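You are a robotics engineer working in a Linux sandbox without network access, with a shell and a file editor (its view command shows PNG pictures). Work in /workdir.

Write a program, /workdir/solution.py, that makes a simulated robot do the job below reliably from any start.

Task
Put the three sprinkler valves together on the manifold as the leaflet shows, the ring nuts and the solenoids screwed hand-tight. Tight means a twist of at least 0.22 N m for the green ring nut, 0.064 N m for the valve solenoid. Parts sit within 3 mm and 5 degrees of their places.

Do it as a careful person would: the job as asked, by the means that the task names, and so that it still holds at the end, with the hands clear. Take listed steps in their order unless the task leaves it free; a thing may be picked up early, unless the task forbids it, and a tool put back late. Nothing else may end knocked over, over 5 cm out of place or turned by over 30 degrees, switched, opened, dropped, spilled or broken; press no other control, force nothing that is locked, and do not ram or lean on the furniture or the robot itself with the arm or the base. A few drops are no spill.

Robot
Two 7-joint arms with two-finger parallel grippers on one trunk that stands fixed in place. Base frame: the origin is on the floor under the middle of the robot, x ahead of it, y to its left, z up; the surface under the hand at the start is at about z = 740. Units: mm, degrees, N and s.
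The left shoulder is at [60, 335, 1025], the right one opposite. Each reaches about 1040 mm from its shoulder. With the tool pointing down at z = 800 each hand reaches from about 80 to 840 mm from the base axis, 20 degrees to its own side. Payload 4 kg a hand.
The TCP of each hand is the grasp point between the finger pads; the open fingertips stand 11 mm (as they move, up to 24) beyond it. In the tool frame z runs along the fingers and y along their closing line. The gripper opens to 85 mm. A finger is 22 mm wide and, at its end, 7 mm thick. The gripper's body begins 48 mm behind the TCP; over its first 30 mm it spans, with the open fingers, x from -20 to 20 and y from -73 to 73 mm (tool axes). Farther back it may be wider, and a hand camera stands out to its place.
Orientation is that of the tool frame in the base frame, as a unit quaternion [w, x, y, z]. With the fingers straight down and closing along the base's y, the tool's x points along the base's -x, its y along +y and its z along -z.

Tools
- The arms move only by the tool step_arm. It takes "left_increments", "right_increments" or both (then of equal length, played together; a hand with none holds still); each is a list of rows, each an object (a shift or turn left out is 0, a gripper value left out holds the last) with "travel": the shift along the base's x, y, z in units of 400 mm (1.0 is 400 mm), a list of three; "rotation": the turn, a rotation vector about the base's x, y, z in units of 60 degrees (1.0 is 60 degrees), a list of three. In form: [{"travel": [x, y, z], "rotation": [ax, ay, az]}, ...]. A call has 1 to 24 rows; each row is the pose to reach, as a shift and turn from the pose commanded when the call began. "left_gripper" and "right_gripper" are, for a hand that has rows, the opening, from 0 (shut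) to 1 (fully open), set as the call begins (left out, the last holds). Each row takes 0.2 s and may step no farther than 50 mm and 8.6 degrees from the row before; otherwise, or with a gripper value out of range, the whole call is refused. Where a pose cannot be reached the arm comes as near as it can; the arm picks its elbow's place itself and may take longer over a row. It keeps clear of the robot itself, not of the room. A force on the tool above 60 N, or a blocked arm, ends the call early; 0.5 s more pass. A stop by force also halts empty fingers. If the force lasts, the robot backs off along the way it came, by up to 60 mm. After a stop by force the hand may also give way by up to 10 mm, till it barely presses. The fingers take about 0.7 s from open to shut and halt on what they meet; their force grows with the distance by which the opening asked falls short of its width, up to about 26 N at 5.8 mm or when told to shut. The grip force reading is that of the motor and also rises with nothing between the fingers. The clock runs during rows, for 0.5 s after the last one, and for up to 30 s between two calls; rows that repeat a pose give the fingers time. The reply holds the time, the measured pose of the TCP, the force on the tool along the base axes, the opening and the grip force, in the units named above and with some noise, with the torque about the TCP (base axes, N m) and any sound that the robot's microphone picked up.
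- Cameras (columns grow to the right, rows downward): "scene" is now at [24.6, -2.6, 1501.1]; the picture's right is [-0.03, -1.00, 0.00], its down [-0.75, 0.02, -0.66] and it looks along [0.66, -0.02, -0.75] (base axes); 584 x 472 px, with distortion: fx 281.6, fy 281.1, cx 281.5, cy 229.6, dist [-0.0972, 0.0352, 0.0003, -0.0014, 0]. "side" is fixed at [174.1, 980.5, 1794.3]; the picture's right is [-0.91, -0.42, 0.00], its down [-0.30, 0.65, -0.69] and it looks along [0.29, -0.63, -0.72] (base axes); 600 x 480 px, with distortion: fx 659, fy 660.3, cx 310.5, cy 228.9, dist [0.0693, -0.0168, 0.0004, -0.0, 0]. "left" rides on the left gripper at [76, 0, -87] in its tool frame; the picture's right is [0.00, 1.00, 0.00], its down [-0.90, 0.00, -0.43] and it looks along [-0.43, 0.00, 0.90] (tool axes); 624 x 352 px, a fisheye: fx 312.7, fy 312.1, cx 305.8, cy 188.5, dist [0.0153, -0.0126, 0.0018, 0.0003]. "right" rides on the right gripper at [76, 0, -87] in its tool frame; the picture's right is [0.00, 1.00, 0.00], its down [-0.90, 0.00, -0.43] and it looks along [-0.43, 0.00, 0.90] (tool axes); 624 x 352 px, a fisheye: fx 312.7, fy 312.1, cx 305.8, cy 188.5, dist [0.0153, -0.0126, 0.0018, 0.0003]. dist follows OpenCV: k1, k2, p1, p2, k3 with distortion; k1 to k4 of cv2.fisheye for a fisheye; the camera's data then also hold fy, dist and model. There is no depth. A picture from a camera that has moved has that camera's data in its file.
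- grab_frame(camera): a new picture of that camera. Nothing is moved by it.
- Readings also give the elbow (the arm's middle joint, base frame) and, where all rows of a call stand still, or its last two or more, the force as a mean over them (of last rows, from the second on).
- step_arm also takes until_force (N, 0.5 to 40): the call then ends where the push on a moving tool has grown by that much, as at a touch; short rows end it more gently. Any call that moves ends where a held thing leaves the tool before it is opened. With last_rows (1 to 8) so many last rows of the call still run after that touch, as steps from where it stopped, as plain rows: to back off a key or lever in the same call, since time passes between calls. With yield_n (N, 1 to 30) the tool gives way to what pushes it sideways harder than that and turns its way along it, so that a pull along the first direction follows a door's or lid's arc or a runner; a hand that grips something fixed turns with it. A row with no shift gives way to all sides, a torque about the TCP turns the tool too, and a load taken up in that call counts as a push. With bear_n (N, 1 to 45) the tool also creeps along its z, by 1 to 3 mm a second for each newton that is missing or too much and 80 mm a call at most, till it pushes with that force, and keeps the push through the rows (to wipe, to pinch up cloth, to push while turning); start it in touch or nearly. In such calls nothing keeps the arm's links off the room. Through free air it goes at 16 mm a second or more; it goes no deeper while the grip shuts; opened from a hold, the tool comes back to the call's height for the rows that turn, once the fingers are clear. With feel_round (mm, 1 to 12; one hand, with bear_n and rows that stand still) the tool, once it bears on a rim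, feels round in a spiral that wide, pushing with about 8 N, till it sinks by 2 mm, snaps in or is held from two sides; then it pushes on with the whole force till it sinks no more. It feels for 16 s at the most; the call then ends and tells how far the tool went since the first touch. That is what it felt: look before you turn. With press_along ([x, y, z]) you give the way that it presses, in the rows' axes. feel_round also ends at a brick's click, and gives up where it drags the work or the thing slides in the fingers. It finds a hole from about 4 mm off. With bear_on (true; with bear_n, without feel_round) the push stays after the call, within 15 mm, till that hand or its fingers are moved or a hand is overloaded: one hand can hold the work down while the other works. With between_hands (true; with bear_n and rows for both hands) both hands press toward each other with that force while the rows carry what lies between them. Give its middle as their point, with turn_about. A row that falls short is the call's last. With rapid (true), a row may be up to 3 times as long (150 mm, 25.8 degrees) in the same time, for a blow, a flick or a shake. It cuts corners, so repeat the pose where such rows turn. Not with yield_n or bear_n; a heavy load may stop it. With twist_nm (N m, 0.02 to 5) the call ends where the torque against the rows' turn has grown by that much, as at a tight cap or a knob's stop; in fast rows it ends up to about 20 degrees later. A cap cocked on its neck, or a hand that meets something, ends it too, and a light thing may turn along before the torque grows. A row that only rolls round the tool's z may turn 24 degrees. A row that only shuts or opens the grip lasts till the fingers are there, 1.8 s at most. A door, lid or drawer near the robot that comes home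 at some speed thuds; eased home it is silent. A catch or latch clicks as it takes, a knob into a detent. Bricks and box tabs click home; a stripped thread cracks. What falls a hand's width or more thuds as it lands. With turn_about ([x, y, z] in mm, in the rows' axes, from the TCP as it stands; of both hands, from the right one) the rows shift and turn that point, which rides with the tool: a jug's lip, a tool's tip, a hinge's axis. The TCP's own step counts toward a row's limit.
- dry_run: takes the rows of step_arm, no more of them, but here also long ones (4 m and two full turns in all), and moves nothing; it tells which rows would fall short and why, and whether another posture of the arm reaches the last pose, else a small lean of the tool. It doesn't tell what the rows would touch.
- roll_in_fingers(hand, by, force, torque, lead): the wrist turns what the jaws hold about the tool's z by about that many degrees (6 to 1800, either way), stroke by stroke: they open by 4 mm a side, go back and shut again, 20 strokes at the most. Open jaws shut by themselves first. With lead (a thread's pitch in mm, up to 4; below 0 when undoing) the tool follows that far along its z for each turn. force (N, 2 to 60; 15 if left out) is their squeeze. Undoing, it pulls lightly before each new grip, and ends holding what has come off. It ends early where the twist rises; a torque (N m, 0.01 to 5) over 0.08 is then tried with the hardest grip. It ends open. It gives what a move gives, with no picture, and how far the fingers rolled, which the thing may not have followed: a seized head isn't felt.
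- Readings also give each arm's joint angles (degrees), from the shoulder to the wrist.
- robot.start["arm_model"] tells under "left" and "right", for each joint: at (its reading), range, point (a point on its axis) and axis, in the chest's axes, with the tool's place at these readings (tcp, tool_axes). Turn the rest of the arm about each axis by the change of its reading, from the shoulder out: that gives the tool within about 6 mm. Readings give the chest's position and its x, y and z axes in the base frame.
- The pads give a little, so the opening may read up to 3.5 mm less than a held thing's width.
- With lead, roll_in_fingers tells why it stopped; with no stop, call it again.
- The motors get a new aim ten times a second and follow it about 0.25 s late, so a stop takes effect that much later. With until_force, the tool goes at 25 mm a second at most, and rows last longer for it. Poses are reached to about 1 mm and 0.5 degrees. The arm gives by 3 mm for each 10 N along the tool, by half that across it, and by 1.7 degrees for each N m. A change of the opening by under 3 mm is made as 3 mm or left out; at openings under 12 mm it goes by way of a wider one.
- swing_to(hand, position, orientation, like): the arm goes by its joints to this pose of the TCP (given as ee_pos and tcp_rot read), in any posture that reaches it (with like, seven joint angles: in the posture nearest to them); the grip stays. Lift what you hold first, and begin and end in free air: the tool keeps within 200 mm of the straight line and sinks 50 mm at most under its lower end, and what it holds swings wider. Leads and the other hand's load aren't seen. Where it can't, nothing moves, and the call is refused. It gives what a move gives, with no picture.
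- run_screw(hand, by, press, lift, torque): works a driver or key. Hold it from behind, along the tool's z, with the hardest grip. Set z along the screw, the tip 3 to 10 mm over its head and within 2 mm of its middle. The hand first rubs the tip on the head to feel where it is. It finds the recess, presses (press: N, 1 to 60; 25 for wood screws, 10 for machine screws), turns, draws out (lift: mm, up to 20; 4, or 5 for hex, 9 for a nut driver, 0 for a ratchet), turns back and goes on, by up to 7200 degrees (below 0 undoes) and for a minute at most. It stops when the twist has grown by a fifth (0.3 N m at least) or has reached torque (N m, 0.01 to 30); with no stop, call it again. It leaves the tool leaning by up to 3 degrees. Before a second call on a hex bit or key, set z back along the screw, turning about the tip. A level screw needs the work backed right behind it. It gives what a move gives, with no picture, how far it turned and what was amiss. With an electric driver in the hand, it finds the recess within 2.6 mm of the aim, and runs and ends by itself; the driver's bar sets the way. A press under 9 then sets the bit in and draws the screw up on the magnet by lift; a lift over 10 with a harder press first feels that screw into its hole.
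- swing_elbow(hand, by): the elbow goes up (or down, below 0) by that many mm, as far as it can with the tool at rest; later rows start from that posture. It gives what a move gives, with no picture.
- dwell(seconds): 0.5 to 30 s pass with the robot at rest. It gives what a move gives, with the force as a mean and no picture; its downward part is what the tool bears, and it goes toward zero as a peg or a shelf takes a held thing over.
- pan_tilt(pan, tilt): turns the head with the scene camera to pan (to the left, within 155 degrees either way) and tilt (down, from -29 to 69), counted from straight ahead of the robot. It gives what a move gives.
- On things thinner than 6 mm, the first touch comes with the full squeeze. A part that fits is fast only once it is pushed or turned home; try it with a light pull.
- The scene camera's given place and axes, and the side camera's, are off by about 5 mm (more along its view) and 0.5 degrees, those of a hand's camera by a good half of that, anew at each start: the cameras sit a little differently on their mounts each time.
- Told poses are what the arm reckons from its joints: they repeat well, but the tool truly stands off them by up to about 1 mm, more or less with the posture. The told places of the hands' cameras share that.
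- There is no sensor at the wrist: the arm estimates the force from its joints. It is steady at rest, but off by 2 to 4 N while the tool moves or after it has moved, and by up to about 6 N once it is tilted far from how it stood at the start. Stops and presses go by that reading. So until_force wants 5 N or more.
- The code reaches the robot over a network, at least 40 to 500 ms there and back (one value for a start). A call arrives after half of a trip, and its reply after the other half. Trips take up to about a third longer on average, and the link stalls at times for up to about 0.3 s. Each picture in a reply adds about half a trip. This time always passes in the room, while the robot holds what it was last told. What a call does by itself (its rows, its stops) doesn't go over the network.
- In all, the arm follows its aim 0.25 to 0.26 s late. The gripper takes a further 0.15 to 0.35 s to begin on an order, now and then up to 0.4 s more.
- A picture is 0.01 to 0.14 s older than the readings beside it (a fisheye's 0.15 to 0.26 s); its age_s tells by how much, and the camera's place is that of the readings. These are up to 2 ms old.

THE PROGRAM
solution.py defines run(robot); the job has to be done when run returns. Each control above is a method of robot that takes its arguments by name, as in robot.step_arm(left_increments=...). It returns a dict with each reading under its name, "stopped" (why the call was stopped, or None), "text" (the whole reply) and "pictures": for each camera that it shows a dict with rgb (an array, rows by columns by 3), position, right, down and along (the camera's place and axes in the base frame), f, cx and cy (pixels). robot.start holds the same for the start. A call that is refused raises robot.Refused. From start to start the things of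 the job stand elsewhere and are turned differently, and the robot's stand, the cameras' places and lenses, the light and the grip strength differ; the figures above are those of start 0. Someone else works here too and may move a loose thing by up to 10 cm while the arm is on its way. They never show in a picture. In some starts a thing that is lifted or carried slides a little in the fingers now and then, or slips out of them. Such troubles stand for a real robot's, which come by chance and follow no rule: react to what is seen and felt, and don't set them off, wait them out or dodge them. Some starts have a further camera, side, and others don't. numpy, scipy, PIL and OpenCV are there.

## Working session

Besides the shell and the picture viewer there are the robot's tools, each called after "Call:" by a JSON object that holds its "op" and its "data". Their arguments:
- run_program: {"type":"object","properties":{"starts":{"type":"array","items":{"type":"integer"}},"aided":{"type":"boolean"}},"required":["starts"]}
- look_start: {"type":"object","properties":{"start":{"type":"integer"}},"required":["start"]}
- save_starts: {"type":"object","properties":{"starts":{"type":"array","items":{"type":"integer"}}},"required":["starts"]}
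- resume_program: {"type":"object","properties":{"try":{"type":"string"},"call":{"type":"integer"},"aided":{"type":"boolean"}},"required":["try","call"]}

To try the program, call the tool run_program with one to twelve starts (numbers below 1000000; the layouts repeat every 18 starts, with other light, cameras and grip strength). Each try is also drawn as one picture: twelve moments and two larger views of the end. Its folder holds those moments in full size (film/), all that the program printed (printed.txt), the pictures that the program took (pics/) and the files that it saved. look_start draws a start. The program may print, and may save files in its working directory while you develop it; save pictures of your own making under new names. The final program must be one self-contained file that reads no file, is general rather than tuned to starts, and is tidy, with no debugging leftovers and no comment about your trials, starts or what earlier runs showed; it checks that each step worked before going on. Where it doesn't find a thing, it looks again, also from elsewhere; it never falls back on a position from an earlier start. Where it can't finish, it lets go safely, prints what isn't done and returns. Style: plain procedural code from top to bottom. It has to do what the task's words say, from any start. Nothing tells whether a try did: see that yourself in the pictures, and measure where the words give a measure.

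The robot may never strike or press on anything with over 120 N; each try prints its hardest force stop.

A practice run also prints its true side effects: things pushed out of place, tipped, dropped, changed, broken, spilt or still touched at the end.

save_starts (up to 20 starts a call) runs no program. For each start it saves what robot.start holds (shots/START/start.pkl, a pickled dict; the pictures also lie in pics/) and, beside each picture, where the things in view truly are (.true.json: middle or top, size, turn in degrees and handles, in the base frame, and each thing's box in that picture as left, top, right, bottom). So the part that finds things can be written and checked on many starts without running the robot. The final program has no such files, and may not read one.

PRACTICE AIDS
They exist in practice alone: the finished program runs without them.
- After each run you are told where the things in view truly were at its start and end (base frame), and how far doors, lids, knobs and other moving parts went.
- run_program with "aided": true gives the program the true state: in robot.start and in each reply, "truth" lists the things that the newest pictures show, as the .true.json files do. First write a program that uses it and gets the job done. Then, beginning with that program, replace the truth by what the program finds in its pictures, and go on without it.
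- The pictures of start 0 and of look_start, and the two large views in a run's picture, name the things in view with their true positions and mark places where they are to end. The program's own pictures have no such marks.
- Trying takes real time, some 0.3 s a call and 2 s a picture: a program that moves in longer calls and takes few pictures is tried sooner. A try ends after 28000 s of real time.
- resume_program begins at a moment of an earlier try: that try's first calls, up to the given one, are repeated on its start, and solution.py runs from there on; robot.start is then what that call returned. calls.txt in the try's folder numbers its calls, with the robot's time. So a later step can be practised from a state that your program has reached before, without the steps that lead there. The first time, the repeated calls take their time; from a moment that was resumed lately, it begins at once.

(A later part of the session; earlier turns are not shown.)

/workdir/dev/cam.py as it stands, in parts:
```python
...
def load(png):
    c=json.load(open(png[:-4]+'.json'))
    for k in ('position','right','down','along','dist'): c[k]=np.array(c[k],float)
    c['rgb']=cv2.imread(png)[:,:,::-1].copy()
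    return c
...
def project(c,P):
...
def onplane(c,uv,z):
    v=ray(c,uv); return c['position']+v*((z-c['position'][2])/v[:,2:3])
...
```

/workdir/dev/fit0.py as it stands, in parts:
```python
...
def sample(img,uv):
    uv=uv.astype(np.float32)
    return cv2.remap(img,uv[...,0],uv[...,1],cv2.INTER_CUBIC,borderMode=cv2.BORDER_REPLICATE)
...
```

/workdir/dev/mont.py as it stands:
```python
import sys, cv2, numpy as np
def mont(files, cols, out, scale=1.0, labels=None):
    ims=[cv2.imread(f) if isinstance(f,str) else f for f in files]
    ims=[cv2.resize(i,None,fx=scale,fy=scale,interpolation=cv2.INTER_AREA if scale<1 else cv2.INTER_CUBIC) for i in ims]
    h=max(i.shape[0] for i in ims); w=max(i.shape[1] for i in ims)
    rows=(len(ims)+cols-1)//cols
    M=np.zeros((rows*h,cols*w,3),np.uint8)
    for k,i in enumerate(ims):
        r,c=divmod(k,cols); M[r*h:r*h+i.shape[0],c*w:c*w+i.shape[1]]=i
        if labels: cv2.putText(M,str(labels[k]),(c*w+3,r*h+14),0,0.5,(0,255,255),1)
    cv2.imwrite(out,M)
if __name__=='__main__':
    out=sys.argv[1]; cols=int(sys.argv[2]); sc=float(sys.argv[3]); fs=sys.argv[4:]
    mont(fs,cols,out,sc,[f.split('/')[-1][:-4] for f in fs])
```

Call:
{"op": "resume_program", "data": {"try": "runs/007_start0", "call": 87, "aided": true}}

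```text
start 0: the program ran to its end; ended at 386 s after 85 calls; force stops 0; side effects: none; picture: runs/010_start0/film.png
truly, at the start (base frame, mm): sprinkler manifold middle [551.0, 62.0, 773.0], turned 92.0 degrees; valve diaphragm middle [514.0, 290.0, 753.0], turned -30.0 degrees; valve spring middle [590.0, 322.0, 749.0], turned -148.0 degrees; valve bonnet middle [345.0, -60.0, 756.0], turned -176.0 degrees; valve diaphragm middle [781.0, 388.0, 753.0], turned 146.0 degrees; valve spring middle [430.0, 165.0, 749.0], turned 166.0 degrees; valve bonnet middle [403.0, -154.0, 756.0], turned -100.0 degrees; valve diaphragm middle [678.0, 109.0, 753.0], turned -14.0 degrees; valve spring middle [656.0, 330.0, 749.0], turned 119.0 degrees; valve bonnet middle [587.0, -146.0, 756.0], turned 110.0 degrees; green ring nut middle [500.0, -233.0, 749.0], turned 78.0 degrees; valve solenoid middle [461.0, -151.0, 754.0], turned -124.0 degrees; green ring nut middle [413.0, -340.0, 749.0], turned 122.0 degrees; valve solenoid middle [404.0, 223.0, 754.0], turned -44.0 degrees; green ring nut middle [636.0, -281.0, 749.0], turned -90.0 degrees; valve solenoid middle [330.0, 359.0, 754.0], turned -30.0 degrees
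truly, at the end (base frame, mm): sprinkler manifold middle [553.0, 61.0, 773.0], turned 90.0 degrees; valve bonnet middle [569.0, -34.0, 816.0], turned -178.0 degrees; valve diaphragm middle [781.0, 388.0, 753.0], turned 146.0 degrees; valve spring middle [430.0, 165.0, 749.0], turned 166.0 degrees; valve bonnet middle [403.0, -154.0, 756.0], turned -100.0 degrees; valve diaphragm middle [678.0, 109.0, 753.0], turned -14.0 degrees; valve spring middle [656.0, 330.0, 749.0], turned 119.0 degrees; valve bonnet middle [587.0, -146.0, 756.0], turned 110.0 degrees; green ring nut middle [568.0, -34.0, 805.0], turned -113.0 degrees; valve solenoid middle [461.0, -151.0, 754.0], turned -124.0 degrees; green ring nut middle [413.0, -340.0, 749.0], turned 122.0 degrees; valve solenoid middle [404.0, 223.0, 754.0], turned -44.0 degrees; green ring nut middle [636.0, -281.0, 749.0], turned -90.0 degrees; valve solenoid middle [330.0, 359.0, 754.0], turned -30.0 degrees; leaflet middle [848.0, 28.0, 873.0], turned -93.0 degrees; solenoid holder middle [365.0, 100.0, 749.0], turned -90.0 degrees
d; the commanded pose is now the measured one']
cw 0.25 -67.8 817.2 Fz -0.6 Tz -0.02 58.9 [90.0, -111.0] ['stopped in row 3 (right hand): the torque grew by the amount asked; the commanded pose is now the measured one']
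cw 0.3 -68.0 817.1 Fz 0.0 Tz 0.19 58.9 [90.0, -111.0] ['stopped in row 3 (right hand): the torque grew by the amount asked; the commanded pose is now the measured one']
bear -68.0 817.1 Fz 12.3 Tz -0.13 58.9 [] []
cw 0.3 -68.8 816.5 Fz 0.4 Tz -0.32 58.9 [91.0, -111.0] ['stopped in row 3 (right hand): the torque grew by the amount asked; the commanded pose is now the measured one']
bear -68.4 820.1 Fz 12.6 Tz -0.1 58.9 [] []
cw 0.4 -76.8 816.6 Fz 1.3 Tz 0.08 58.0 [91.0, -111.0] ['stopped in row 10 (right hand): the torque grew by the amount asked; the commanded pose is now the measured on']
bear -76.5 819.7 Fz 10.8 Tz -0.04 58.0 [] []
cw 0.5 -77.2 819.5 Fz 0.2 Tz -0.27 58.0 [91.0, -111.0] ['stopped in row 3 (right hand): the torque grew by the amount asked; the commanded pose is now the measured one']
bear -76.8 820.1 Fz 12.4 Tz -0.1 58.0 [] []
cw 0.7 -78.3 820.0 Fz -0.2 Tz -0.23 58.0 [91.0, -112.0] ['stopped in row 4 (right hand): the torque grew by the amount asked; the commanded pose is now the measured one']
bear -78.1 819.8 Fz 14.4 Tz 0.07 58.0 [] []
cw 1.0 -89.4 815.9 Fz 10.1 Tz 0.56 58.9 [90.0, -113.0] []
swing t 368.6 [500.0, 335.0, 949.9] [0.001, 0.965, -0.261, -0.001] F [-2.1, 2.3, -0.2] T [-0.13, -0.27, 0.04] w 46.8 gf 0.0 stop None
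   TEXT [] STOP None
[-15.0, 24.9, -20.4, 95.1, 9.6, 61.9, 22.1] [226.8, 380.9, 1407.0]
swing t 373.3 [499.4, 200.0, 949.4] [0.0, -0.499, 0.866, 0.0] F [-0.7, -0.1, 1.9] T [0.19, 0.11, -0.24] w 46.8 gf 0.0 stop None
   TEXT [] STOP None
[1.5, 27.3, -22.1, 91.8, 11.1, 63.1, 93.7] [251.0, 331.0, 1400.0]
swing t 379.4 [330.4, 400.2, 950.0] [0.001, 0.985, 0.173, 0.0] F [-0.8, 0.3, 0.0] T [0.27, -0.06, 0.02] w 46.8 gf 0.0 stop None
   TEXT [] STOP None
[-29.6, 4.0, -15.6, 122.2, 1.2, 53.9, -6.5] [81.1, 349.1, 1445.0]
elbow t 383.2 [329.5, 400.2, 949.9] [0.001, 0.985, 0.172, 0.0] F [-1.4, 0.1, 1.7] T [0.11, -0.02, -0.02] w 46.8 gf 0.0 stop None
   TEXT [] STOP None
[-81.3, 31.3, -93.2, 121.2, 34.8, 65.3, -48.4] [80.0, 543.2, 1386.9]
elbow t 386.0 [329.7, 399.8, 949.7] [0.001, 0.985, 0.173, 0.0] F [0.6, 0.3, -0.6] T [0.09, 0.2, -0.01] w 46.8 gf 0.0 stop None
   TEXT ['left hand out of reach, approached as far as the arm can: row 1'] STOP None
[-63.3, 7.5, -52.7, 121.5, 7.2, 54.2, -13.3] [74.9, 378.0, 1442.8]
```

```bash
cd /workdir; d=$(ls -d runs/* | tail -1); echo $d; sed -e "s/'//g; s/\.0\b//g" $d/printed.txt | cut -c1-200 | head -20
```

```text
runs/010_start0
free 0.02 -35.5 819.4 Fz -0.6 Tz -0.01 74.1 [] [stopped in row 2 (right hand): the torque grew by the amount asked; the commanded pose is now the measured one]
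free 0.04 -46.7 818.6 Fz 0.1 Tz -0.02 74.1 [] [stopped in row 9 (right hand): the torque grew by the amount asked; the commanded pose is now the measured one]
free 0.07 -61.6 818.4 Fz -0.9 Tz -0.11 74.1 [] []
free 0.1 -67.2 818.3 Fz 0 Tz -0.02 74.1 [] [stopped in row 5 (right hand): the torque grew by the amount asked; the commanded pose is now the measured one]
grip -67.2 818.1 Fz 0.4 Tz 0.12 58.9 [91, -111] []
cw 0.1 -67.3 817.9 Fz -0.5 Tz -0.05 58.9 [91, -111] [stopped in row 3 (right hand): the torque grew by the amount asked; the commanded pose is now the measured one]
cw 0.15 -67.4 818 Fz -0.4 Tz -0.04 58.9 [90, -111] [stopped in row 2 (right hand): the torque grew by the amount asked; the commanded pose is now the measured one]
cw 0.2 -67.6 817.6 Fz 0 Tz -0.05 58.9 [90, -111] [stopped in row 3 (right hand): the torque grew by the amount asked; the commanded pose is now the measured one]
cw 0.25 -67.8 817.2 Fz -0.6 Tz -0.02 58.9 [90, -111] [stopped in row 3 (right hand): the torque grew by the amount asked; the commanded pose is now the measured one]
cw 0.3 -68 817.1 Fz 0 Tz 0.19 58.9 [90, -111] [stopped in row 3 (right hand): the torque grew by the amount asked; the commanded pose is now the measured one]
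bear -68 817.1 Fz 12.3 Tz -0.13 58.9 [] []
cw 0.3 -68.8 816.5 Fz 0.4 Tz -0.32 58.9 [91, -111] [stopped in row 3 (right hand): the torque grew by the amount asked; the commanded pose is now the measured one]
bear -68.4 820.1 Fz 12.6 Tz -0.1 58.9 [] []
cw 0.4 -76.8 816.6 Fz 1.3 Tz 0.08 58 [91, -111] [stopped in row 10 (right hand): the torque grew by the amount asked; the commanded pose is now the measured on]
bear -76.5 819.7 Fz 10.8 Tz -0.04 58 [] []
cw 0.5 -77.2 819.5 Fz 0.2 Tz -0.27 58 [91, -111] [stopped in row 3 (right hand): the torque grew by the amount asked; the commanded pose is now the measured one]
bear -76.8 820.1 Fz 12.4 Tz -0.1 58 [] []
cw 0.7 -78.3 820 Fz -0.2 Tz -0.23 58 [91, -112] [stopped in row 4 (right hand): the torque grew by the amount asked; the commanded pose is now the measured one]
bear -78.1 819.8 Fz 14.4 Tz 0.07 58 [] []
cw 1 -89.4 815.9 Fz 10.1 Tz 0.56 58.9 [90, -113] []
```

```bash
cd /workdir/dev; cat > t4.py <<'E'
from cam import *
from mont import mont
O=[]
for i in range(18):
    c=load(f'../shots/{i}/pics/000_scene.png')
    X,Y=np.meshgrid(np.arange(1200,0,-5.),np.arange(1000,-800,-5.),indexing='ij')
    uv=project(c,np.stack([X,Y,0*X+740],-1)).astype(np.float32)
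    im=cv2.remap(c['rgb'][:,:,::-1],uv[...,0],uv[...,1],cv2.INTER_LINEAR).copy()
    f=im.astype(float)+8; m=((f[...,2]/f[...,1]>1.38)&(f[...,1]/f[...,0]<1.3)).astype('uint8')
    n,l,st,_=cv2.connectedComponentsWithStats(cv2.morphologyEx(m,cv2.MORPH_OPEN,np.ones((5,5)))); k=1+st[1:,4].argmax()
    pts=np.c_[X[l==k],Y[l==k]].astype(np.float32); print(i,cv2.boxPoints(cv2.minAreaRect(pts)).round().astype(int).tolist())
    for y in (335,-335): cv2.circle(im,(int((1000-y)/5),int((1200-60)/5)),50,(255,255,0),1); cv2.circle(im,(int((1000-y)/5),int((1200-60)/5)),142,(255,255,0),1)
    O.append(im)
mont(O,5,'m1.png',1,list(range(18)))
E
python3 t4.py
```

```text
0 [[267, -590], [977, -599], [996, 790], [286, 799]]
1 [[224, 894], [238, -493], [955, -485], [941, 901]]
2 [[285, -610], [1005, -610], [1005, 795], [285, 795]]
3 [[180, -530], [900, -530], [900, 815], [180, 815]]
4 [[283, 852], [290, -547], [1012, -544], [1005, 856]]
5 [[185, -455], [925, -455], [925, 975], [185, 975]]
6 [[340, -435], [1075, -435], [1075, 990], [340, 990]]
7 [[174, -533], [896, -543], [915, 860], [193, 870]]
8 [[377, 805], [390, -609], [1118, -603], [1105, 811]]
9 [[235, -650], [955, -650], [955, 755], [235, 755]]
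10 [[269, -595], [993, -601], [1006, 804], [281, 811]]
11 [[378, 803], [394, -614], [1128, -606], [1113, 812]]
12 [[340, 910], [340, -505], [1065, -505], [1065, 910]]
13 [[280, -500], [1000, -500], [1000, 910], [280, 910]]
14 [[385, 840], [385, -30], [1130, -30], [1130, 840]]
15 [[180, -550], [900, -550], [900, 860], [180, 860]]
16 [[240, 905], [240, -490], [960, -490], [960, 905]]
17 [[231, 897], [238, -501], [952, -497], [945, 901]]
```

View /workdir/dev/m1.png

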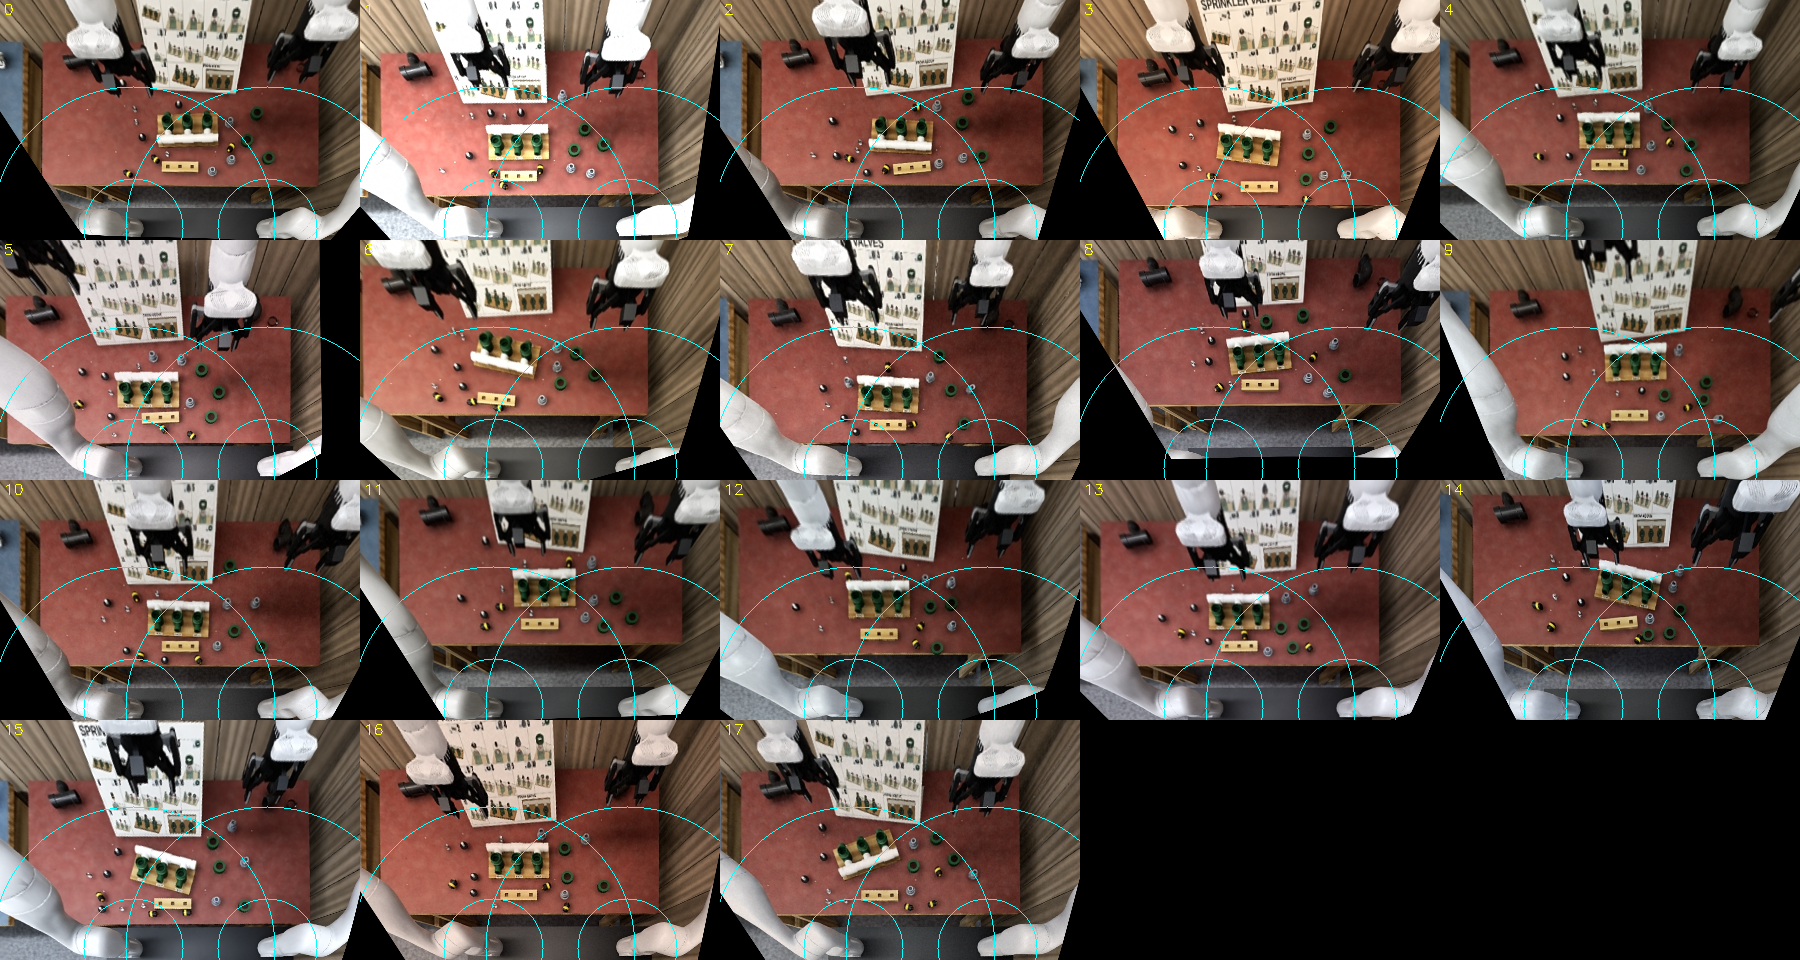

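```bash
cd /workdir/dev; cat > t5.py <<'E'
from fit0 import *
import os,glob
np.set_printoptions(precision=2,suppress=True,linewidth=200)
c=load('../shots/0/pics/000_scene.png'); print('wall',onplane(c,[(415,368),(421,385)],0))
ST={}
def ring(o,r,z): a=np.arange(12)*np.pi/6; return np.c_[o[0]+r*np.cos(a),o[1]+r*np.sin(a),0*a+z]
for i in os.listdir('../shots'):
  for h in ('left','right'):
    c=load(f'../shots/{i}/pics/000_{h}.png'); f=cv2.GaussianBlur(c['rgb'].astype(np.float32),(0,0),0.8)
    g=f+4; m=(g[...,0]/g[...,1]>1.35)&(g[...,1]/g[...,2]<1.35)&(f[...,0]>40); tab=np.median(f[m],0)
    ST.setdefault('tabraw',[]).append([[tab[0],tab[0]/tab[1],tab[2]/tab[1]]])
    n=f/tab*np.array([150,84,78.])
    for t in json.load(open(f'../shots/{i}/pics/000_{h}.true.json'))['things']:
        o=np.array(t['centre']); u=project(c,o)
        if not(60<u[0]<560 and 30<u[1]<220): continue
        def add(k,P):
            v=sample(n,project(c,np.array(P))[None])[0]+4; ST.setdefault(k,[]).append(np.c_[v[:,1],v[:,0]/v[:,1],v[:,2]/v[:,1]])
        k=t['name'].split()[-1]
        if k=='nut': add(k,ring(o,23.5,758)); add('table',ring(o,48,740))
        if k=='bonnet': add(k,ring(o,11,770)); add('table',ring(o,45,740))
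        if k=='diaphragm': add(k,ring(o,13,751)); add('post',[o+[0,0,10]]); add('table',ring(o,35,740))
        if k=='spring': add(k,ring(o,6,750))
        if k=='solenoid':
            a=np.radians(t['yaw']+90); d=np.array([np.cos(a),np.sin(a),0]); add('yellow',[o-9*d+[0,0,14]]); add('solblack',[o+5*d+[0,0,14]])
        if k=='manifold':
            R=Rot.from_euler('z',t['yaw'],degrees=True)
            add('pipe',o+R.apply([[x,52,15] for x in (-100,-50,0,50,100)])); add('board',o+R.apply([[x,y,-21] for x in (-48,48) for y in(-50,-10)])); add('valve',o+R.apply([[x+y,-14,33] for x in (-95,0,95) for y in(-21,21)]))
for k,v in ST.items():
    v=np.vstack(v); print(k.ljust(10),len(v),'G',np.percentile(v[:,0],[2,15,50,85,98]).round(),'R/G',np.percentile(v[:,1],[2,15,50,85,98]),'B/G',np.percentile(v[:,2],[2,15,50,85,98]))
c=load('../runs/004_start0/pics/025_left.png'); print([c['rgb'][v,u].tolist() for u,v in ((260,170),(350,150),(310,168),(216,168),(400,168),(300,60),(300,230),(560,180))])
E
python3 t5.py
```

```text
wall [[ 382.01 -696.56    0.  ]
 [ 301.   -701.26    0.  ]]
tabraw     72 G [ 96. 107. 129. 153. 181.] R/G [1.66 1.73 1.85 1.98 2.13] B/G [0.77 0.8  0.87 0.92 0.96]
pipe       275 G [205. 241. 284. 353. 399.] R/G [0.89 0.93 0.97 1.03 1.06] B/G [0.97 1.01 1.05 1.11 1.16]
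board      220 G [ 12.  62. 135. 205. 252.] R/G [0.35 0.53 1.16 1.31 1.39] B/G [0.43 0.58 0.69 0.76 0.83]
valve      330 G [ 28.  50.  85. 123. 163.] R/G [0.32 0.44 0.61 1.03 1.44] B/G [0.41 0.57 0.67 0.76 0.94]
diaphragm  864 G [ 18.  26.  40. 108. 263.] R/G [0.94 0.98 1.05 1.37 1.73] B/G [0.92 0.98 1.04 1.08 1.14]
post       72 G [ 50. 150. 232. 278. 324.] R/G [0.94 0.95 1.01 1.06 1.26] B/G [0.98 1.   1.04 1.09 1.12]
table      3816 G [ 49.  66.  89. 118. 143.] R/G [1.09 1.54 1.7  1.86 2.02] B/G [0.79 0.9  0.94 0.97 1.  ]
spring     852 G [ 35.  69. 117. 185. 246.] R/G [0.96 1.03 1.11 1.37 1.63] B/G [0.91 0.97 1.03 1.07 1.12]
bonnet     1296 G [ 51. 103. 161. 232. 278.] R/G [0.89 0.92 0.96 1.04 1.44] B/G [0.98 1.05 1.08 1.11 1.14]
nut        1656 G [ 49.  76. 107. 153. 182.] R/G [0.42 0.48 0.55 0.67 1.15] B/G [0.54 0.61 0.67 0.78 0.85]
yellow     72 G [ 24.  40. 174. 293. 333.] R/G [0.91 0.98 1.03 1.1  1.29] B/G [0.28 0.43 0.6  1.07 1.11]
solblack   72 G [ 28.  40. 103. 257. 337.] R/G [0.93 0.95 1.02 1.08 1.14] B/G [0.26 0.36 0.93 1.08 1.11]
[[187, 167, 103], [181, 157, 96], [67, 52, 31], [75, 59, 35], [76, 60, 36], [152, 105, 97], [100, 54, 46], [146, 97, 89]]
```

```bash
cd /workdir; ls; ls dev runs; wc -l dev/*.py; cat dev/xlib.py; cat dev/cam.py
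```

```text
dev
pics
runs
shots
solution.py
start0
dev:
cam.py
e1.py
e2.py
e3.py
e4.py
e5.py
e6.py
e7.py
fit0.py
m1.png
m2.png
mont.py
t1.py
t2.py
t3.py
t4.py
t5.py
xlib.py

runs:
002_start1
003_start0
004_start0
006_start0
007_start0
008_start0
009_start0
010_start0
   40 dev/cam.py
   23 dev/e1.py
   47 dev/e2.py
   27 dev/e3.py
   15 dev/e4.py
   14 dev/e5.py
   22 dev/e6.py
   23 dev/e7.py
   64 dev/fit0.py
   14 dev/mont.py
   27 dev/t1.py
   33 dev/t2.py
   49 dev/t3.py
   14 dev/t4.py
   30 dev/t5.py
   55 dev/xlib.py
  497 total
import numpy as np, cv2, pickle
from scipy.spatial.transform import Rotation as Rot
S={}
def note(r):
    S['r']=r; return r
def pose(h):
    r=S['r']; q=r[h+'_tcp_rot']
    return np.array(r[h+'_ee_pos'],float), Rot.from_quat([q[1],q[2],q[3],q[0]])
DOWN=Rot.from_matrix(np.diag([-1.,1,-1]))
def down(yaw=0,tilt=0):
    return Rot.from_euler('z',yaw,degrees=True)*Rot.from_euler('y',-tilt,degrees=True)*DOWN
def move(robot,h,p=None,R=None,grip=None,step=45,turn=8,hold=0,**kw):
    while True:
        p0,R0=pose(h)
        d=np.zeros(3) if p is None else np.asarray(p,float)-p0
        w=np.zeros(3) if R is None else np.degrees((R*R0.inv()).as_rotvec())
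        n=max(1,int(np.ceil(max(np.linalg.norm(d)/step,np.linalg.norm(w)/turn))))
        m=min(n,24-hold)
        rows=[{'travel':list(d*k/n/400),'rotation':list(w*k/n/60)} for k in range(1,m+1)]
        rows+=[rows[-1]]*hold
        a={h+'_increments':rows}
        if grip is not None: a[h+'_gripper']=grip
        r=note(robot.step_arm(**a,**kw))
        if r['stopped'] or m==n: return r
def show(tag,h):
    r=S['r']
    print(tag,'t',r['clock'],r[h+'_ee_pos'],r[h+'_tcp_rot'],'F',r[h+'_wrist_force'],'T',r[h+'_ft_torque'],'w',r[h+'_grip_width'],'gf',r[h+'_finger_force'],'stop',r['stopped'],flush=True)
def snap(robot,cam):
    r=robot.grab_frame(camera=cam)
    return r
CAM=np.array([76,0,-87.])
def truth(robot,cam,name,near=None):
    r=robot.grab_frame(camera=cam)
    for t in r.get('truth',{}).get('things',[]) if isinstance(r.get('truth'),dict) else r.get('truth',[]):
        if name in t['name'] and (near is None or np.hypot(t['centre'][0]-near[0],t['centre'][1]-near[1])<45):
            print('   TRUTH',{k:v for k,v in t.items() if k not in('box','size')},flush=True)
def fine(robot,h,p,R,tol=0.25,n=4):
    for k in range(n):
        move(robot,h,p,R,step=15,hold=2)
        e=pose(h)[0]-p
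        print('   fine',e.round(2),np.degrees((pose(h)[1]*R.inv()).as_rotvec()).round(2))
        if np.linalg.norm(e[:2])<tol: break
def say(r):
    print('   TEXT',[l for l in r['text'].split('\n') if not l.startswith(('left_','right_','chest','head','clock'))], 'STOP',r['stopped'],flush=True)
def yaws(robot,cam,names,near):
    r=robot.grab_frame(camera=cam)
    T=r['truth']['things'] if isinstance(r.get('truth'),dict) else r.get('truth',[])
    return [(t['name'][-8:],t['centre'],t['yaw'],t['tilt']) for t in T if any(n in t['name'] for n in names) and (np.hypot(t['centre'][0]-near[0],t['centre'][1]-near[1])<30 or 'manif' in t['name'])]
def rel(robot,h,d=(0,0,0),w=(0,0,0),n=1,hold=2,grip=None,**kw):
    rows=[{'travel':list(np.array(d)*k/n/400),'rotation':list(np.array(w)*k/n/60)} for k in range(1,n+1)]
    a={h+'_increments':rows+[rows[-1]]*hold}
    if grip is not None: a[h+'_gripper']=grip
    return note(robot.step_arm(**a,**kw))
def yaw(h):
    return round((pose(h)[1]*DOWN.inv()).as_euler('zyx',degrees=True)[0],1)
import numpy as np, cv2, json
def load(png):
    c=json.load(open(png[:-4]+'.json'))
    for k in ('position','right','down','along','dist'): c[k]=np.array(c[k],float)
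    c['rgb']=cv2.imread(png)[:,:,::-1].copy()
    return c
def axes(c):
    return np.array([c['right'],c['down'],c['along']],float)
def project(c,P):
    P=np.asarray(P,float); q=(P-c['position'])@axes(c).T
    d=c['dist']
    if c['model']=='fisheye':
        r=np.hypot(q[...,0],q[...,1])+1e-12; t=np.arctan2(r,q[...,2]); t2=t*t
        s=t*(1+t2*(d[0]+t2*(d[1]+t2*(d[2]+t2*d[3]))))/r
        x,y=q[...,0]*s,q[...,1]*s
    else:
        a,b=q[...,0]/q[...,2],q[...,1]/q[...,2]; r2=a*a+b*b
        k=1+r2*(d[0]+r2*(d[1]+r2*d[4]))
        x=a*k+2*d[2]*a*b+d[3]*(r2+2*a*a); y=b*k+d[2]*(r2+2*b*b)+2*d[3]*a*b
    return np.stack([c['f']*x+c['cx'],c['fy']*y+c['cy']],-1)
def ray(c,uv):
    uv=np.asarray(uv,float).reshape(-1,1,2)
    K=np.array([[c['f'],0,c['cx']],[0,c['fy'],c['cy']],[0,0,1]])
    if c['model']=='fisheye': n=cv2.fisheye.undistortPoints(uv,K,np.array(c['dist'][:4]))
    else: n=cv2.undistortPoints(uv,K,np.array(c['dist']))
    n=n.reshape(-1,2); v=np.c_[n,np.ones(len(n))]@axes(c)
    return v/np.linalg.norm(v,axis=1,keepdims=True)
def onplane(c,uv,z):
    v=ray(c,uv); return c['position']+v*((z-c['position'][2])/v[:,2:3])
def tri(obs):
    A=np.zeros((3,3)); b=np.zeros(3)
    for c,uv in obs:
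        v=ray(c,uv)[0]; M=np.eye(3)-np.outer(v,v); A+=M; b+=M@c['position']
    return np.linalg.solve(A,b)
def ortho(c,centre,half,res,z,yaw=0):
    n=int(2*half/res); g=(np.arange(n)-(n-1)/2)*res
    U,V=np.meshgrid(g,g)
    P=np.stack([centre[0]-V,centre[1]-U,np.full_like(U,z)],-1)
    uv=project(c,P).astype(np.float32)
    return cv2.remap(c['rgb'],uv[...,0],uv[...,1],cv2.INTER_CUBIC)
```

```bash
cd /workdir; cat dev/fit0.py; cat dev/e7.py; cat dev/mont.py
```

```text
import numpy as np, cv2
from scipy.optimize import least_squares
from scipy.spatial.transform import Rotation as Rot
from cam import *
a_=np.radians(25.5)
MOUNT=np.array([[0,1,0],[-np.cos(a_),0,-np.sin(a_)],[-np.sin(a_),0,np.cos(a_)]])
def corrected(c,e):
    d=dict(c); A=axes(c); T=A.T@MOUNT   # tool axes as columns
    d['position']=c['position']+T@e[:3]
    B=Rot.from_rotvec(T@np.radians(e[3:6])).apply(A)
    d['right'],d['down'],d['along']=B
    return d
def sample(img,uv):
    uv=uv.astype(np.float32)
    return cv2.remap(img,uv[...,0],uv[...,1],cv2.INTER_CUBIC,borderMode=cv2.BORDER_REPLICATE)
def find(c,P,T,span):
    if 'img' not in c: c['img']=cv2.GaussianBlur(c['rgb'].astype(np.float32),(0,0),0.7)
    u=project(c,P); t=project(c,P+0.1*T)-u; t/=np.linalg.norm(t,axis=1,keepdims=True)+1e-12
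    n=np.c_[t[:,1],-t[:,0]]
    s=np.arange(-span-0.5,span+0.51,0.25)
    v=sum(sample(c['img'],u[:,None]+s[None,:,None]*n[:,None]+k*t[:,None]) for k in (-1,0,1))/3
    g=np.linalg.norm(v[:,4:]-v[:,:-4],axis=2); s=s[2:-2]
    i=np.clip(g.argmax(1),1,len(s)-2); r=np.arange(len(u))
    a,b,d=g[r,i-1],g[r,i],g[r,i+1]
    off=s[i]+0.25*np.clip(0.5*(a-d)/(a-2*b+d-1e-9),-1,1)
    h,w=c['rgb'].shape[:2]
    ok=(b>=a)&(b>=d)&(b>4)&(u[:,0]>4)&(u[:,0]<w-5)&(u[:,1]>4)&(u[:,1]<h-5)
    ok&=~((u[:,1]>228)&(abs(u[:,0]-312)>95)&(abs(u[:,0]-312)<150+(u[:,1]-228)*1.2))
    return u+off[:,None]*n,n,ok
def seg(a,b,step=2.0,trim=1.5):
    a,b=np.array(a,float),np.array(b,float); L=np.linalg.norm(b-a); t=(b-a)/L
    return a,b
def rect(cx,hx,hy,n,m):
    P=[];T=[]
    for s in (-1,1):
        k=np.linspace(-.85,.85,n); P+=[np.c_[cx+k*hx,0*k+s*hy,0*k]]; T+=[np.tile([1.,0,0],(n,1))]
        k=np.linspace(-.85,.85,m); P+=[np.c_[cx+0*k+s*hx,k*hy,0*k]]; T+=[np.tile([0,1.,0],(m,1))]
    return np.vstack(P),np.vstack(T)
def rack(p):
    x,y,z,yaw,L,W,s,a=p
    parts=[rect(0,L/2,W/2,50,14)]+[rect(k*s,a/2,a/2,6,6) for k in (-1,0,1)]
    R=Rot.from_euler('z',yaw,degrees=True)
    return R.apply(np.vstack([q[0] for q in parts]))+[x,y,z],R.apply(np.vstack([q[1] for q in parts]))
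def draw(c,Ps,s=2,box=None):
    im=cv2.resize(c['rgb'][:,:,::-1],None,fx=s,fy=s,interpolation=cv2.INTER_CUBIC)
    for u in project(c,Ps): cv2.circle(im,(int((u[0]+.5)*s),int((u[1]+.5)*s)),0 if s<4 else 1,(0,255,255),-1)
    return im if box is None else im[box[1]*s:box[3]*s,box[0]*s:box[2]*s]
def revolve(rings,o,C,n=48,axis=(0,0,1)):
    """rings: (z0,z1,ro,ri); returns P,T,visible"""
    a=np.arange(n)*2*np.pi/n; cs=np.c_[np.cos(a),np.sin(a),0*a]; tn=np.c_[-np.sin(a),np.cos(a),0*a]
    R=Rot.align_vectors([axis],[[0,0,1]])[0]
    c=R.inv().apply(C-o); P=[];T=[]
    for z0,z1,ro,ri in rings:
        for r,z in ((ro,z1),(ro,z0),(ri,z1)):
            if r>0: P.append(cs*r+[0,0,z]); T.append(tn)
        d=np.hypot(c[0],c[1]); ph=np.arctan2(c[1],c[0]); dl=np.arccos(min(ro/d,1))
        for s in (-1,1):
            k=np.linspace(0.15,0.85,4); P.append(np.c_[0*k+ro*np.cos(ph+s*dl),0*k+ro*np.sin(ph+s*dl),z0+k*(z1-z0)]); T.append(np.tile([0,0,1.],(4,1)))
    P=np.vstack(P);T=np.vstack(T)
    v=c-P; v/=np.linalg.norm(v,axis=1,keepdims=True)
    Q=P[:,None]+v[:,None]*np.arange(0.7,60,0.7)[None,:,None]; r=np.hypot(Q[...,0],Q[...,1]); z=Q[...,2]
    hid=np.zeros(len(P),bool)
    for z0,z1,ro,ri in rings: hid|=((z>z0+.01)&(z<z1-.01)&(r<ro-.05)&(r>ri+.05-(ri==0))).any(1)
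    return R.apply(P)+o,R.apply(T),~hid
def run(robot):
    note(robot.start); note(robot.dwell(seconds=0.5))
    h='right'; V=[568,-33]
    def log(tag,pic=True):
        r=S['r']; y=yaws(robot,h,['nut','manif'],V) if pic else []
        print(tag,yaw(h),r[h+'_ee_pos'][2],'Fz',r[h+'_wrist_force'][2],'Tz',r[h+'_ft_torque'][2],r[h+'_grip_width'],[t[2] for t in y],[l[:110] for l in r['text'].split('\n') if not l.startswith(('left','right','chest','head','clock'))],flush=True)
    rel(robot,h,w=(0,0,160),n=20)
    for t in (0.02,0.04,0.07,0.1):
        rel(robot,h,w=(0,0,-15),n=10,hold=0,twist_nm=t); log(f'free {t}',False)
    rel(robot,h,grip=0,hold=4); log('grip')
    for t in (0.1,0.15,0.2,0.25,0.3):
        rel(robot,h,w=(0,0,-8),n=12,hold=0,twist_nm=t); log(f'cw {t}')
        rel(robot,h,grip=0.8,hold=3); rel(robot,h,w=(0,0,3)); rel(robot,h,w=(0,0,-3)); rel(robot,h,grip=0,hold=4)
    for t in (0.3,0.4,0.5,0.7,1.0):
        rel(robot,h,n=1,hold=3,bear_n=12); log('bear',False)
        rel(robot,h,w=(0,0,-12),n=12,hold=0,twist_nm=t,bear_n=12); log(f'cw {t}')
        rel(robot,h,grip=0.8,hold=3); move(robot,h,[*pose(h)[0][:2],820]); rel(robot,h,w=(0,0,3)); rel(robot,h,w=(0,0,-3)); rel(robot,h,grip=0,hold=4)
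    rel(robot,h,grip=0.9,hold=3); move(robot,h,[*pose(h)[0][:2],950])
    h='left'
    for p,R,like in (([500,335,950],down(150),[0,25,0,100,0,55,0]),([500,200,950],down(60),[17,25,0,100,0,55,70]),([330,400,950],down(200),[-13,-5,0,125,0,60,-37])):
        q=R.as_quat(); r=note(robot.swing_to(hand=h,position=p,orientation=[q[3],*q[:3]],like=like)); show('swing',h); say(r); print(r['left_joint angles'],r['left_elbow'])
    r=note(robot.swing_elbow(hand=h,by=-60)); show('elbow',h); say(r); print(r['left_joint angles'],r['left_elbow'])
    r=note(robot.swing_elbow(hand=h,by=200)); show('elbow',h); say(r); print(r['left_joint angles'],r['left_elbow'])
import sys, cv2, numpy as np
def mont(files, cols, out, scale=1.0, labels=None):
    ims=[cv2.imread(f) if isinstance(f,str) else f for f in files]
    ims=[cv2.resize(i,None,fx=scale,fy=scale,interpolation=cv2.INTER_AREA if scale<1 else cv2.INTER_CUBIC) for i in ims]
    h=max(i.shape[0] for i in ims); w=max(i.shape[1] for i in ims)
    rows=(len(ims)+cols-1)//cols
    M=np.zeros((rows*h,cols*w,3),np.uint8)
    for k,i in enumerate(ims):
        r,c=divmod(k,cols); M[r*h:r*h+i.shape[0],c*w:c*w+i.shape[1]]=i
        if labels: cv2.putText(M,str(labels[k]),(c*w+3,r*h+14),0,0.5,(0,255,255),1)
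    cv2.imwrite(out,M)
if __name__=='__main__':
    out=sys.argv[1]; cols=int(sys.argv[2]); sc=float(sys.argv[3]); fs=sys.argv[4:]
    mont(fs,cols,out,sc,[f.split('/')[-1][:-4] for f in fs])
```

```bash
cd /workdir; python3 dev/mont.py dev/m1.png 2 1.0 start0/pics/000_scene.png start0/pics/000_side.png start0/pics/000_left.png start0/pics/000_right.png; ls shots/0 shots/0/pics 2>/dev/null; python3 -c "
import json,glob
f=glob.glob('shots/0/**/*scene*.true.json',recursive=True)[0]
d=json.load(open(f))
T=d['things'] if isinstance(d,dict) else d
for t in T: print(t)
print([k for k in d] if isinstance(d,dict) else '')
"
```

```text
shots/0:
pics
start.pkl

shots/0/pics:
000_left.json
000_left.png
000_left.true.json
000_right.json
000_right.png
000_right.true.json
000_scene.json
000_scene.png
000_scene.true.json
000_side.json
000_side.png
000_side.true.json
{'name': 'sprinkler manifold', 'centre': [551.0, 62.0, 773.0], 'size': [300.0, 160.0, 66.0], 'yaw': 92.0, 'tilt': 0, 'foot_top_z': [740.0, 806.0], 'box': [207, 239, 306, 289]}
{'name': 'valve diaphragm', 'centre': [514.0, 290.0, 753.0], 'size': [37.0, 37.0, 26.0], 'yaw': -30.0, 'tilt': 0, 'foot_top_z': [740.0, 766.0], 'box': [180, 269, 191, 280]}
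{'name': 'valve spring', 'centre': [590.0, 322.0, 749.0], 'size': [18.0, 17.0, 18.0], 'yaw': -148.0, 'tilt': 0, 'foot_top_z': [740.0, 758.0], 'box': [178, 252, 184, 258]}
{'name': 'valve bonnet', 'centre': [345.0, -60.0, 756.0], 'size': [45.0, 45.0, 33.0], 'yaw': -176.0, 'tilt': 0, 'foot_top_z': [740.0, 773.0], 'box': [290, 315, 307, 331]}
{'name': 'valve diaphragm', 'centre': [781.0, 388.0, 753.0], 'size': [37.0, 37.0, 26.0], 'yaw': 146.0, 'tilt': 0, 'foot_top_z': [740.0, 766.0], 'box': [169, 212, 179, 219]}
{'name': 'valve spring', 'centre': [430.0, 165.0, 749.0], 'size': [18.0, 17.0, 18.0], 'yaw': 166.0, 'tilt': 0, 'foot_top_z': [740.0, 758.0], 'box': [218, 293, 225, 301]}
{'name': 'valve bonnet', 'centre': [403.0, -154.0, 756.0], 'size': [45.0, 45.0, 33.0], 'yaw': -100.0, 'tilt': 0, 'foot_top_z': [740.0, 773.0], 'box': [321, 296, 336, 311]}
{'name': 'valve diaphragm', 'centre': [678.0, 109.0, 753.0], 'size': [37.0, 37.0, 26.0], 'yaw': -14.0, 'tilt': 0, 'foot_top_z': [740.0, 766.0], 'box': [240, 230, 250, 239]}
{'name': 'valve spring', 'centre': [656.0, 330.0, 749.0], 'size': [18.0, 17.0, 18.0], 'yaw': 119.0, 'tilt': 0, 'foot_top_z': [740.0, 758.0], 'box': [179, 237, 185, 244]}
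{'name': 'valve bonnet', 'centre': [587.0, -146.0, 756.0], 'size': [45.0, 45.0, 33.0], 'yaw': 110.0, 'tilt': 0, 'foot_top_z': [740.0, 773.0], 'box': [312, 246, 326, 259]}
{'name': 'green ring nut', 'centre': [500.0, -233.0, 749.0], 'size': [59.0, 59.0, 18.0], 'yaw': 78.0, 'tilt': 0, 'foot_top_z': [740.0, 758.0], 'box': [340, 265, 359, 284]}
{'name': 'valve solenoid', 'centre': [461.0, -151.0, 754.0], 'size': [28.0, 28.0, 47.0], 'yaw': -124.0, 'tilt': 90, 'foot_top_z': [735.0, 773.0], 'box': [319, 278, 332, 292]}
{'name': 'green ring nut', 'centre': [413.0, -340.0, 749.0], 'size': [59.0, 59.0, 18.0], 'yaw': 122.0, 'tilt': 0, 'foot_top_z': [740.0, 758.0], 'box': [378, 288, 400, 308]}
{'name': 'valve solenoid', 'centre': [404.0, 223.0, 754.0], 'size': [28.0, 28.0, 47.0], 'yaw': -44.0, 'tilt': 90, 'foot_top_z': [736.0, 772.0], 'box': [193, 297, 208, 312]}
{'name': 'green ring nut', 'centre': [636.0, -281.0, 749.0], 'size': [59.0, 59.0, 18.0], 'yaw': -90.0, 'tilt': 0, 'foot_top_z': [740.0, 758.0], 'box': [346, 233, 365, 249]}
{'name': 'valve solenoid', 'centre': [330.0, 359.0, 754.0], 'size': [28.0, 28.0, 47.0], 'yaw': -30.0, 'tilt': 90, 'foot_top_z': [736.0, 772.0], 'box': [140, 322, 157, 338]}
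['time_s', 'things']
```

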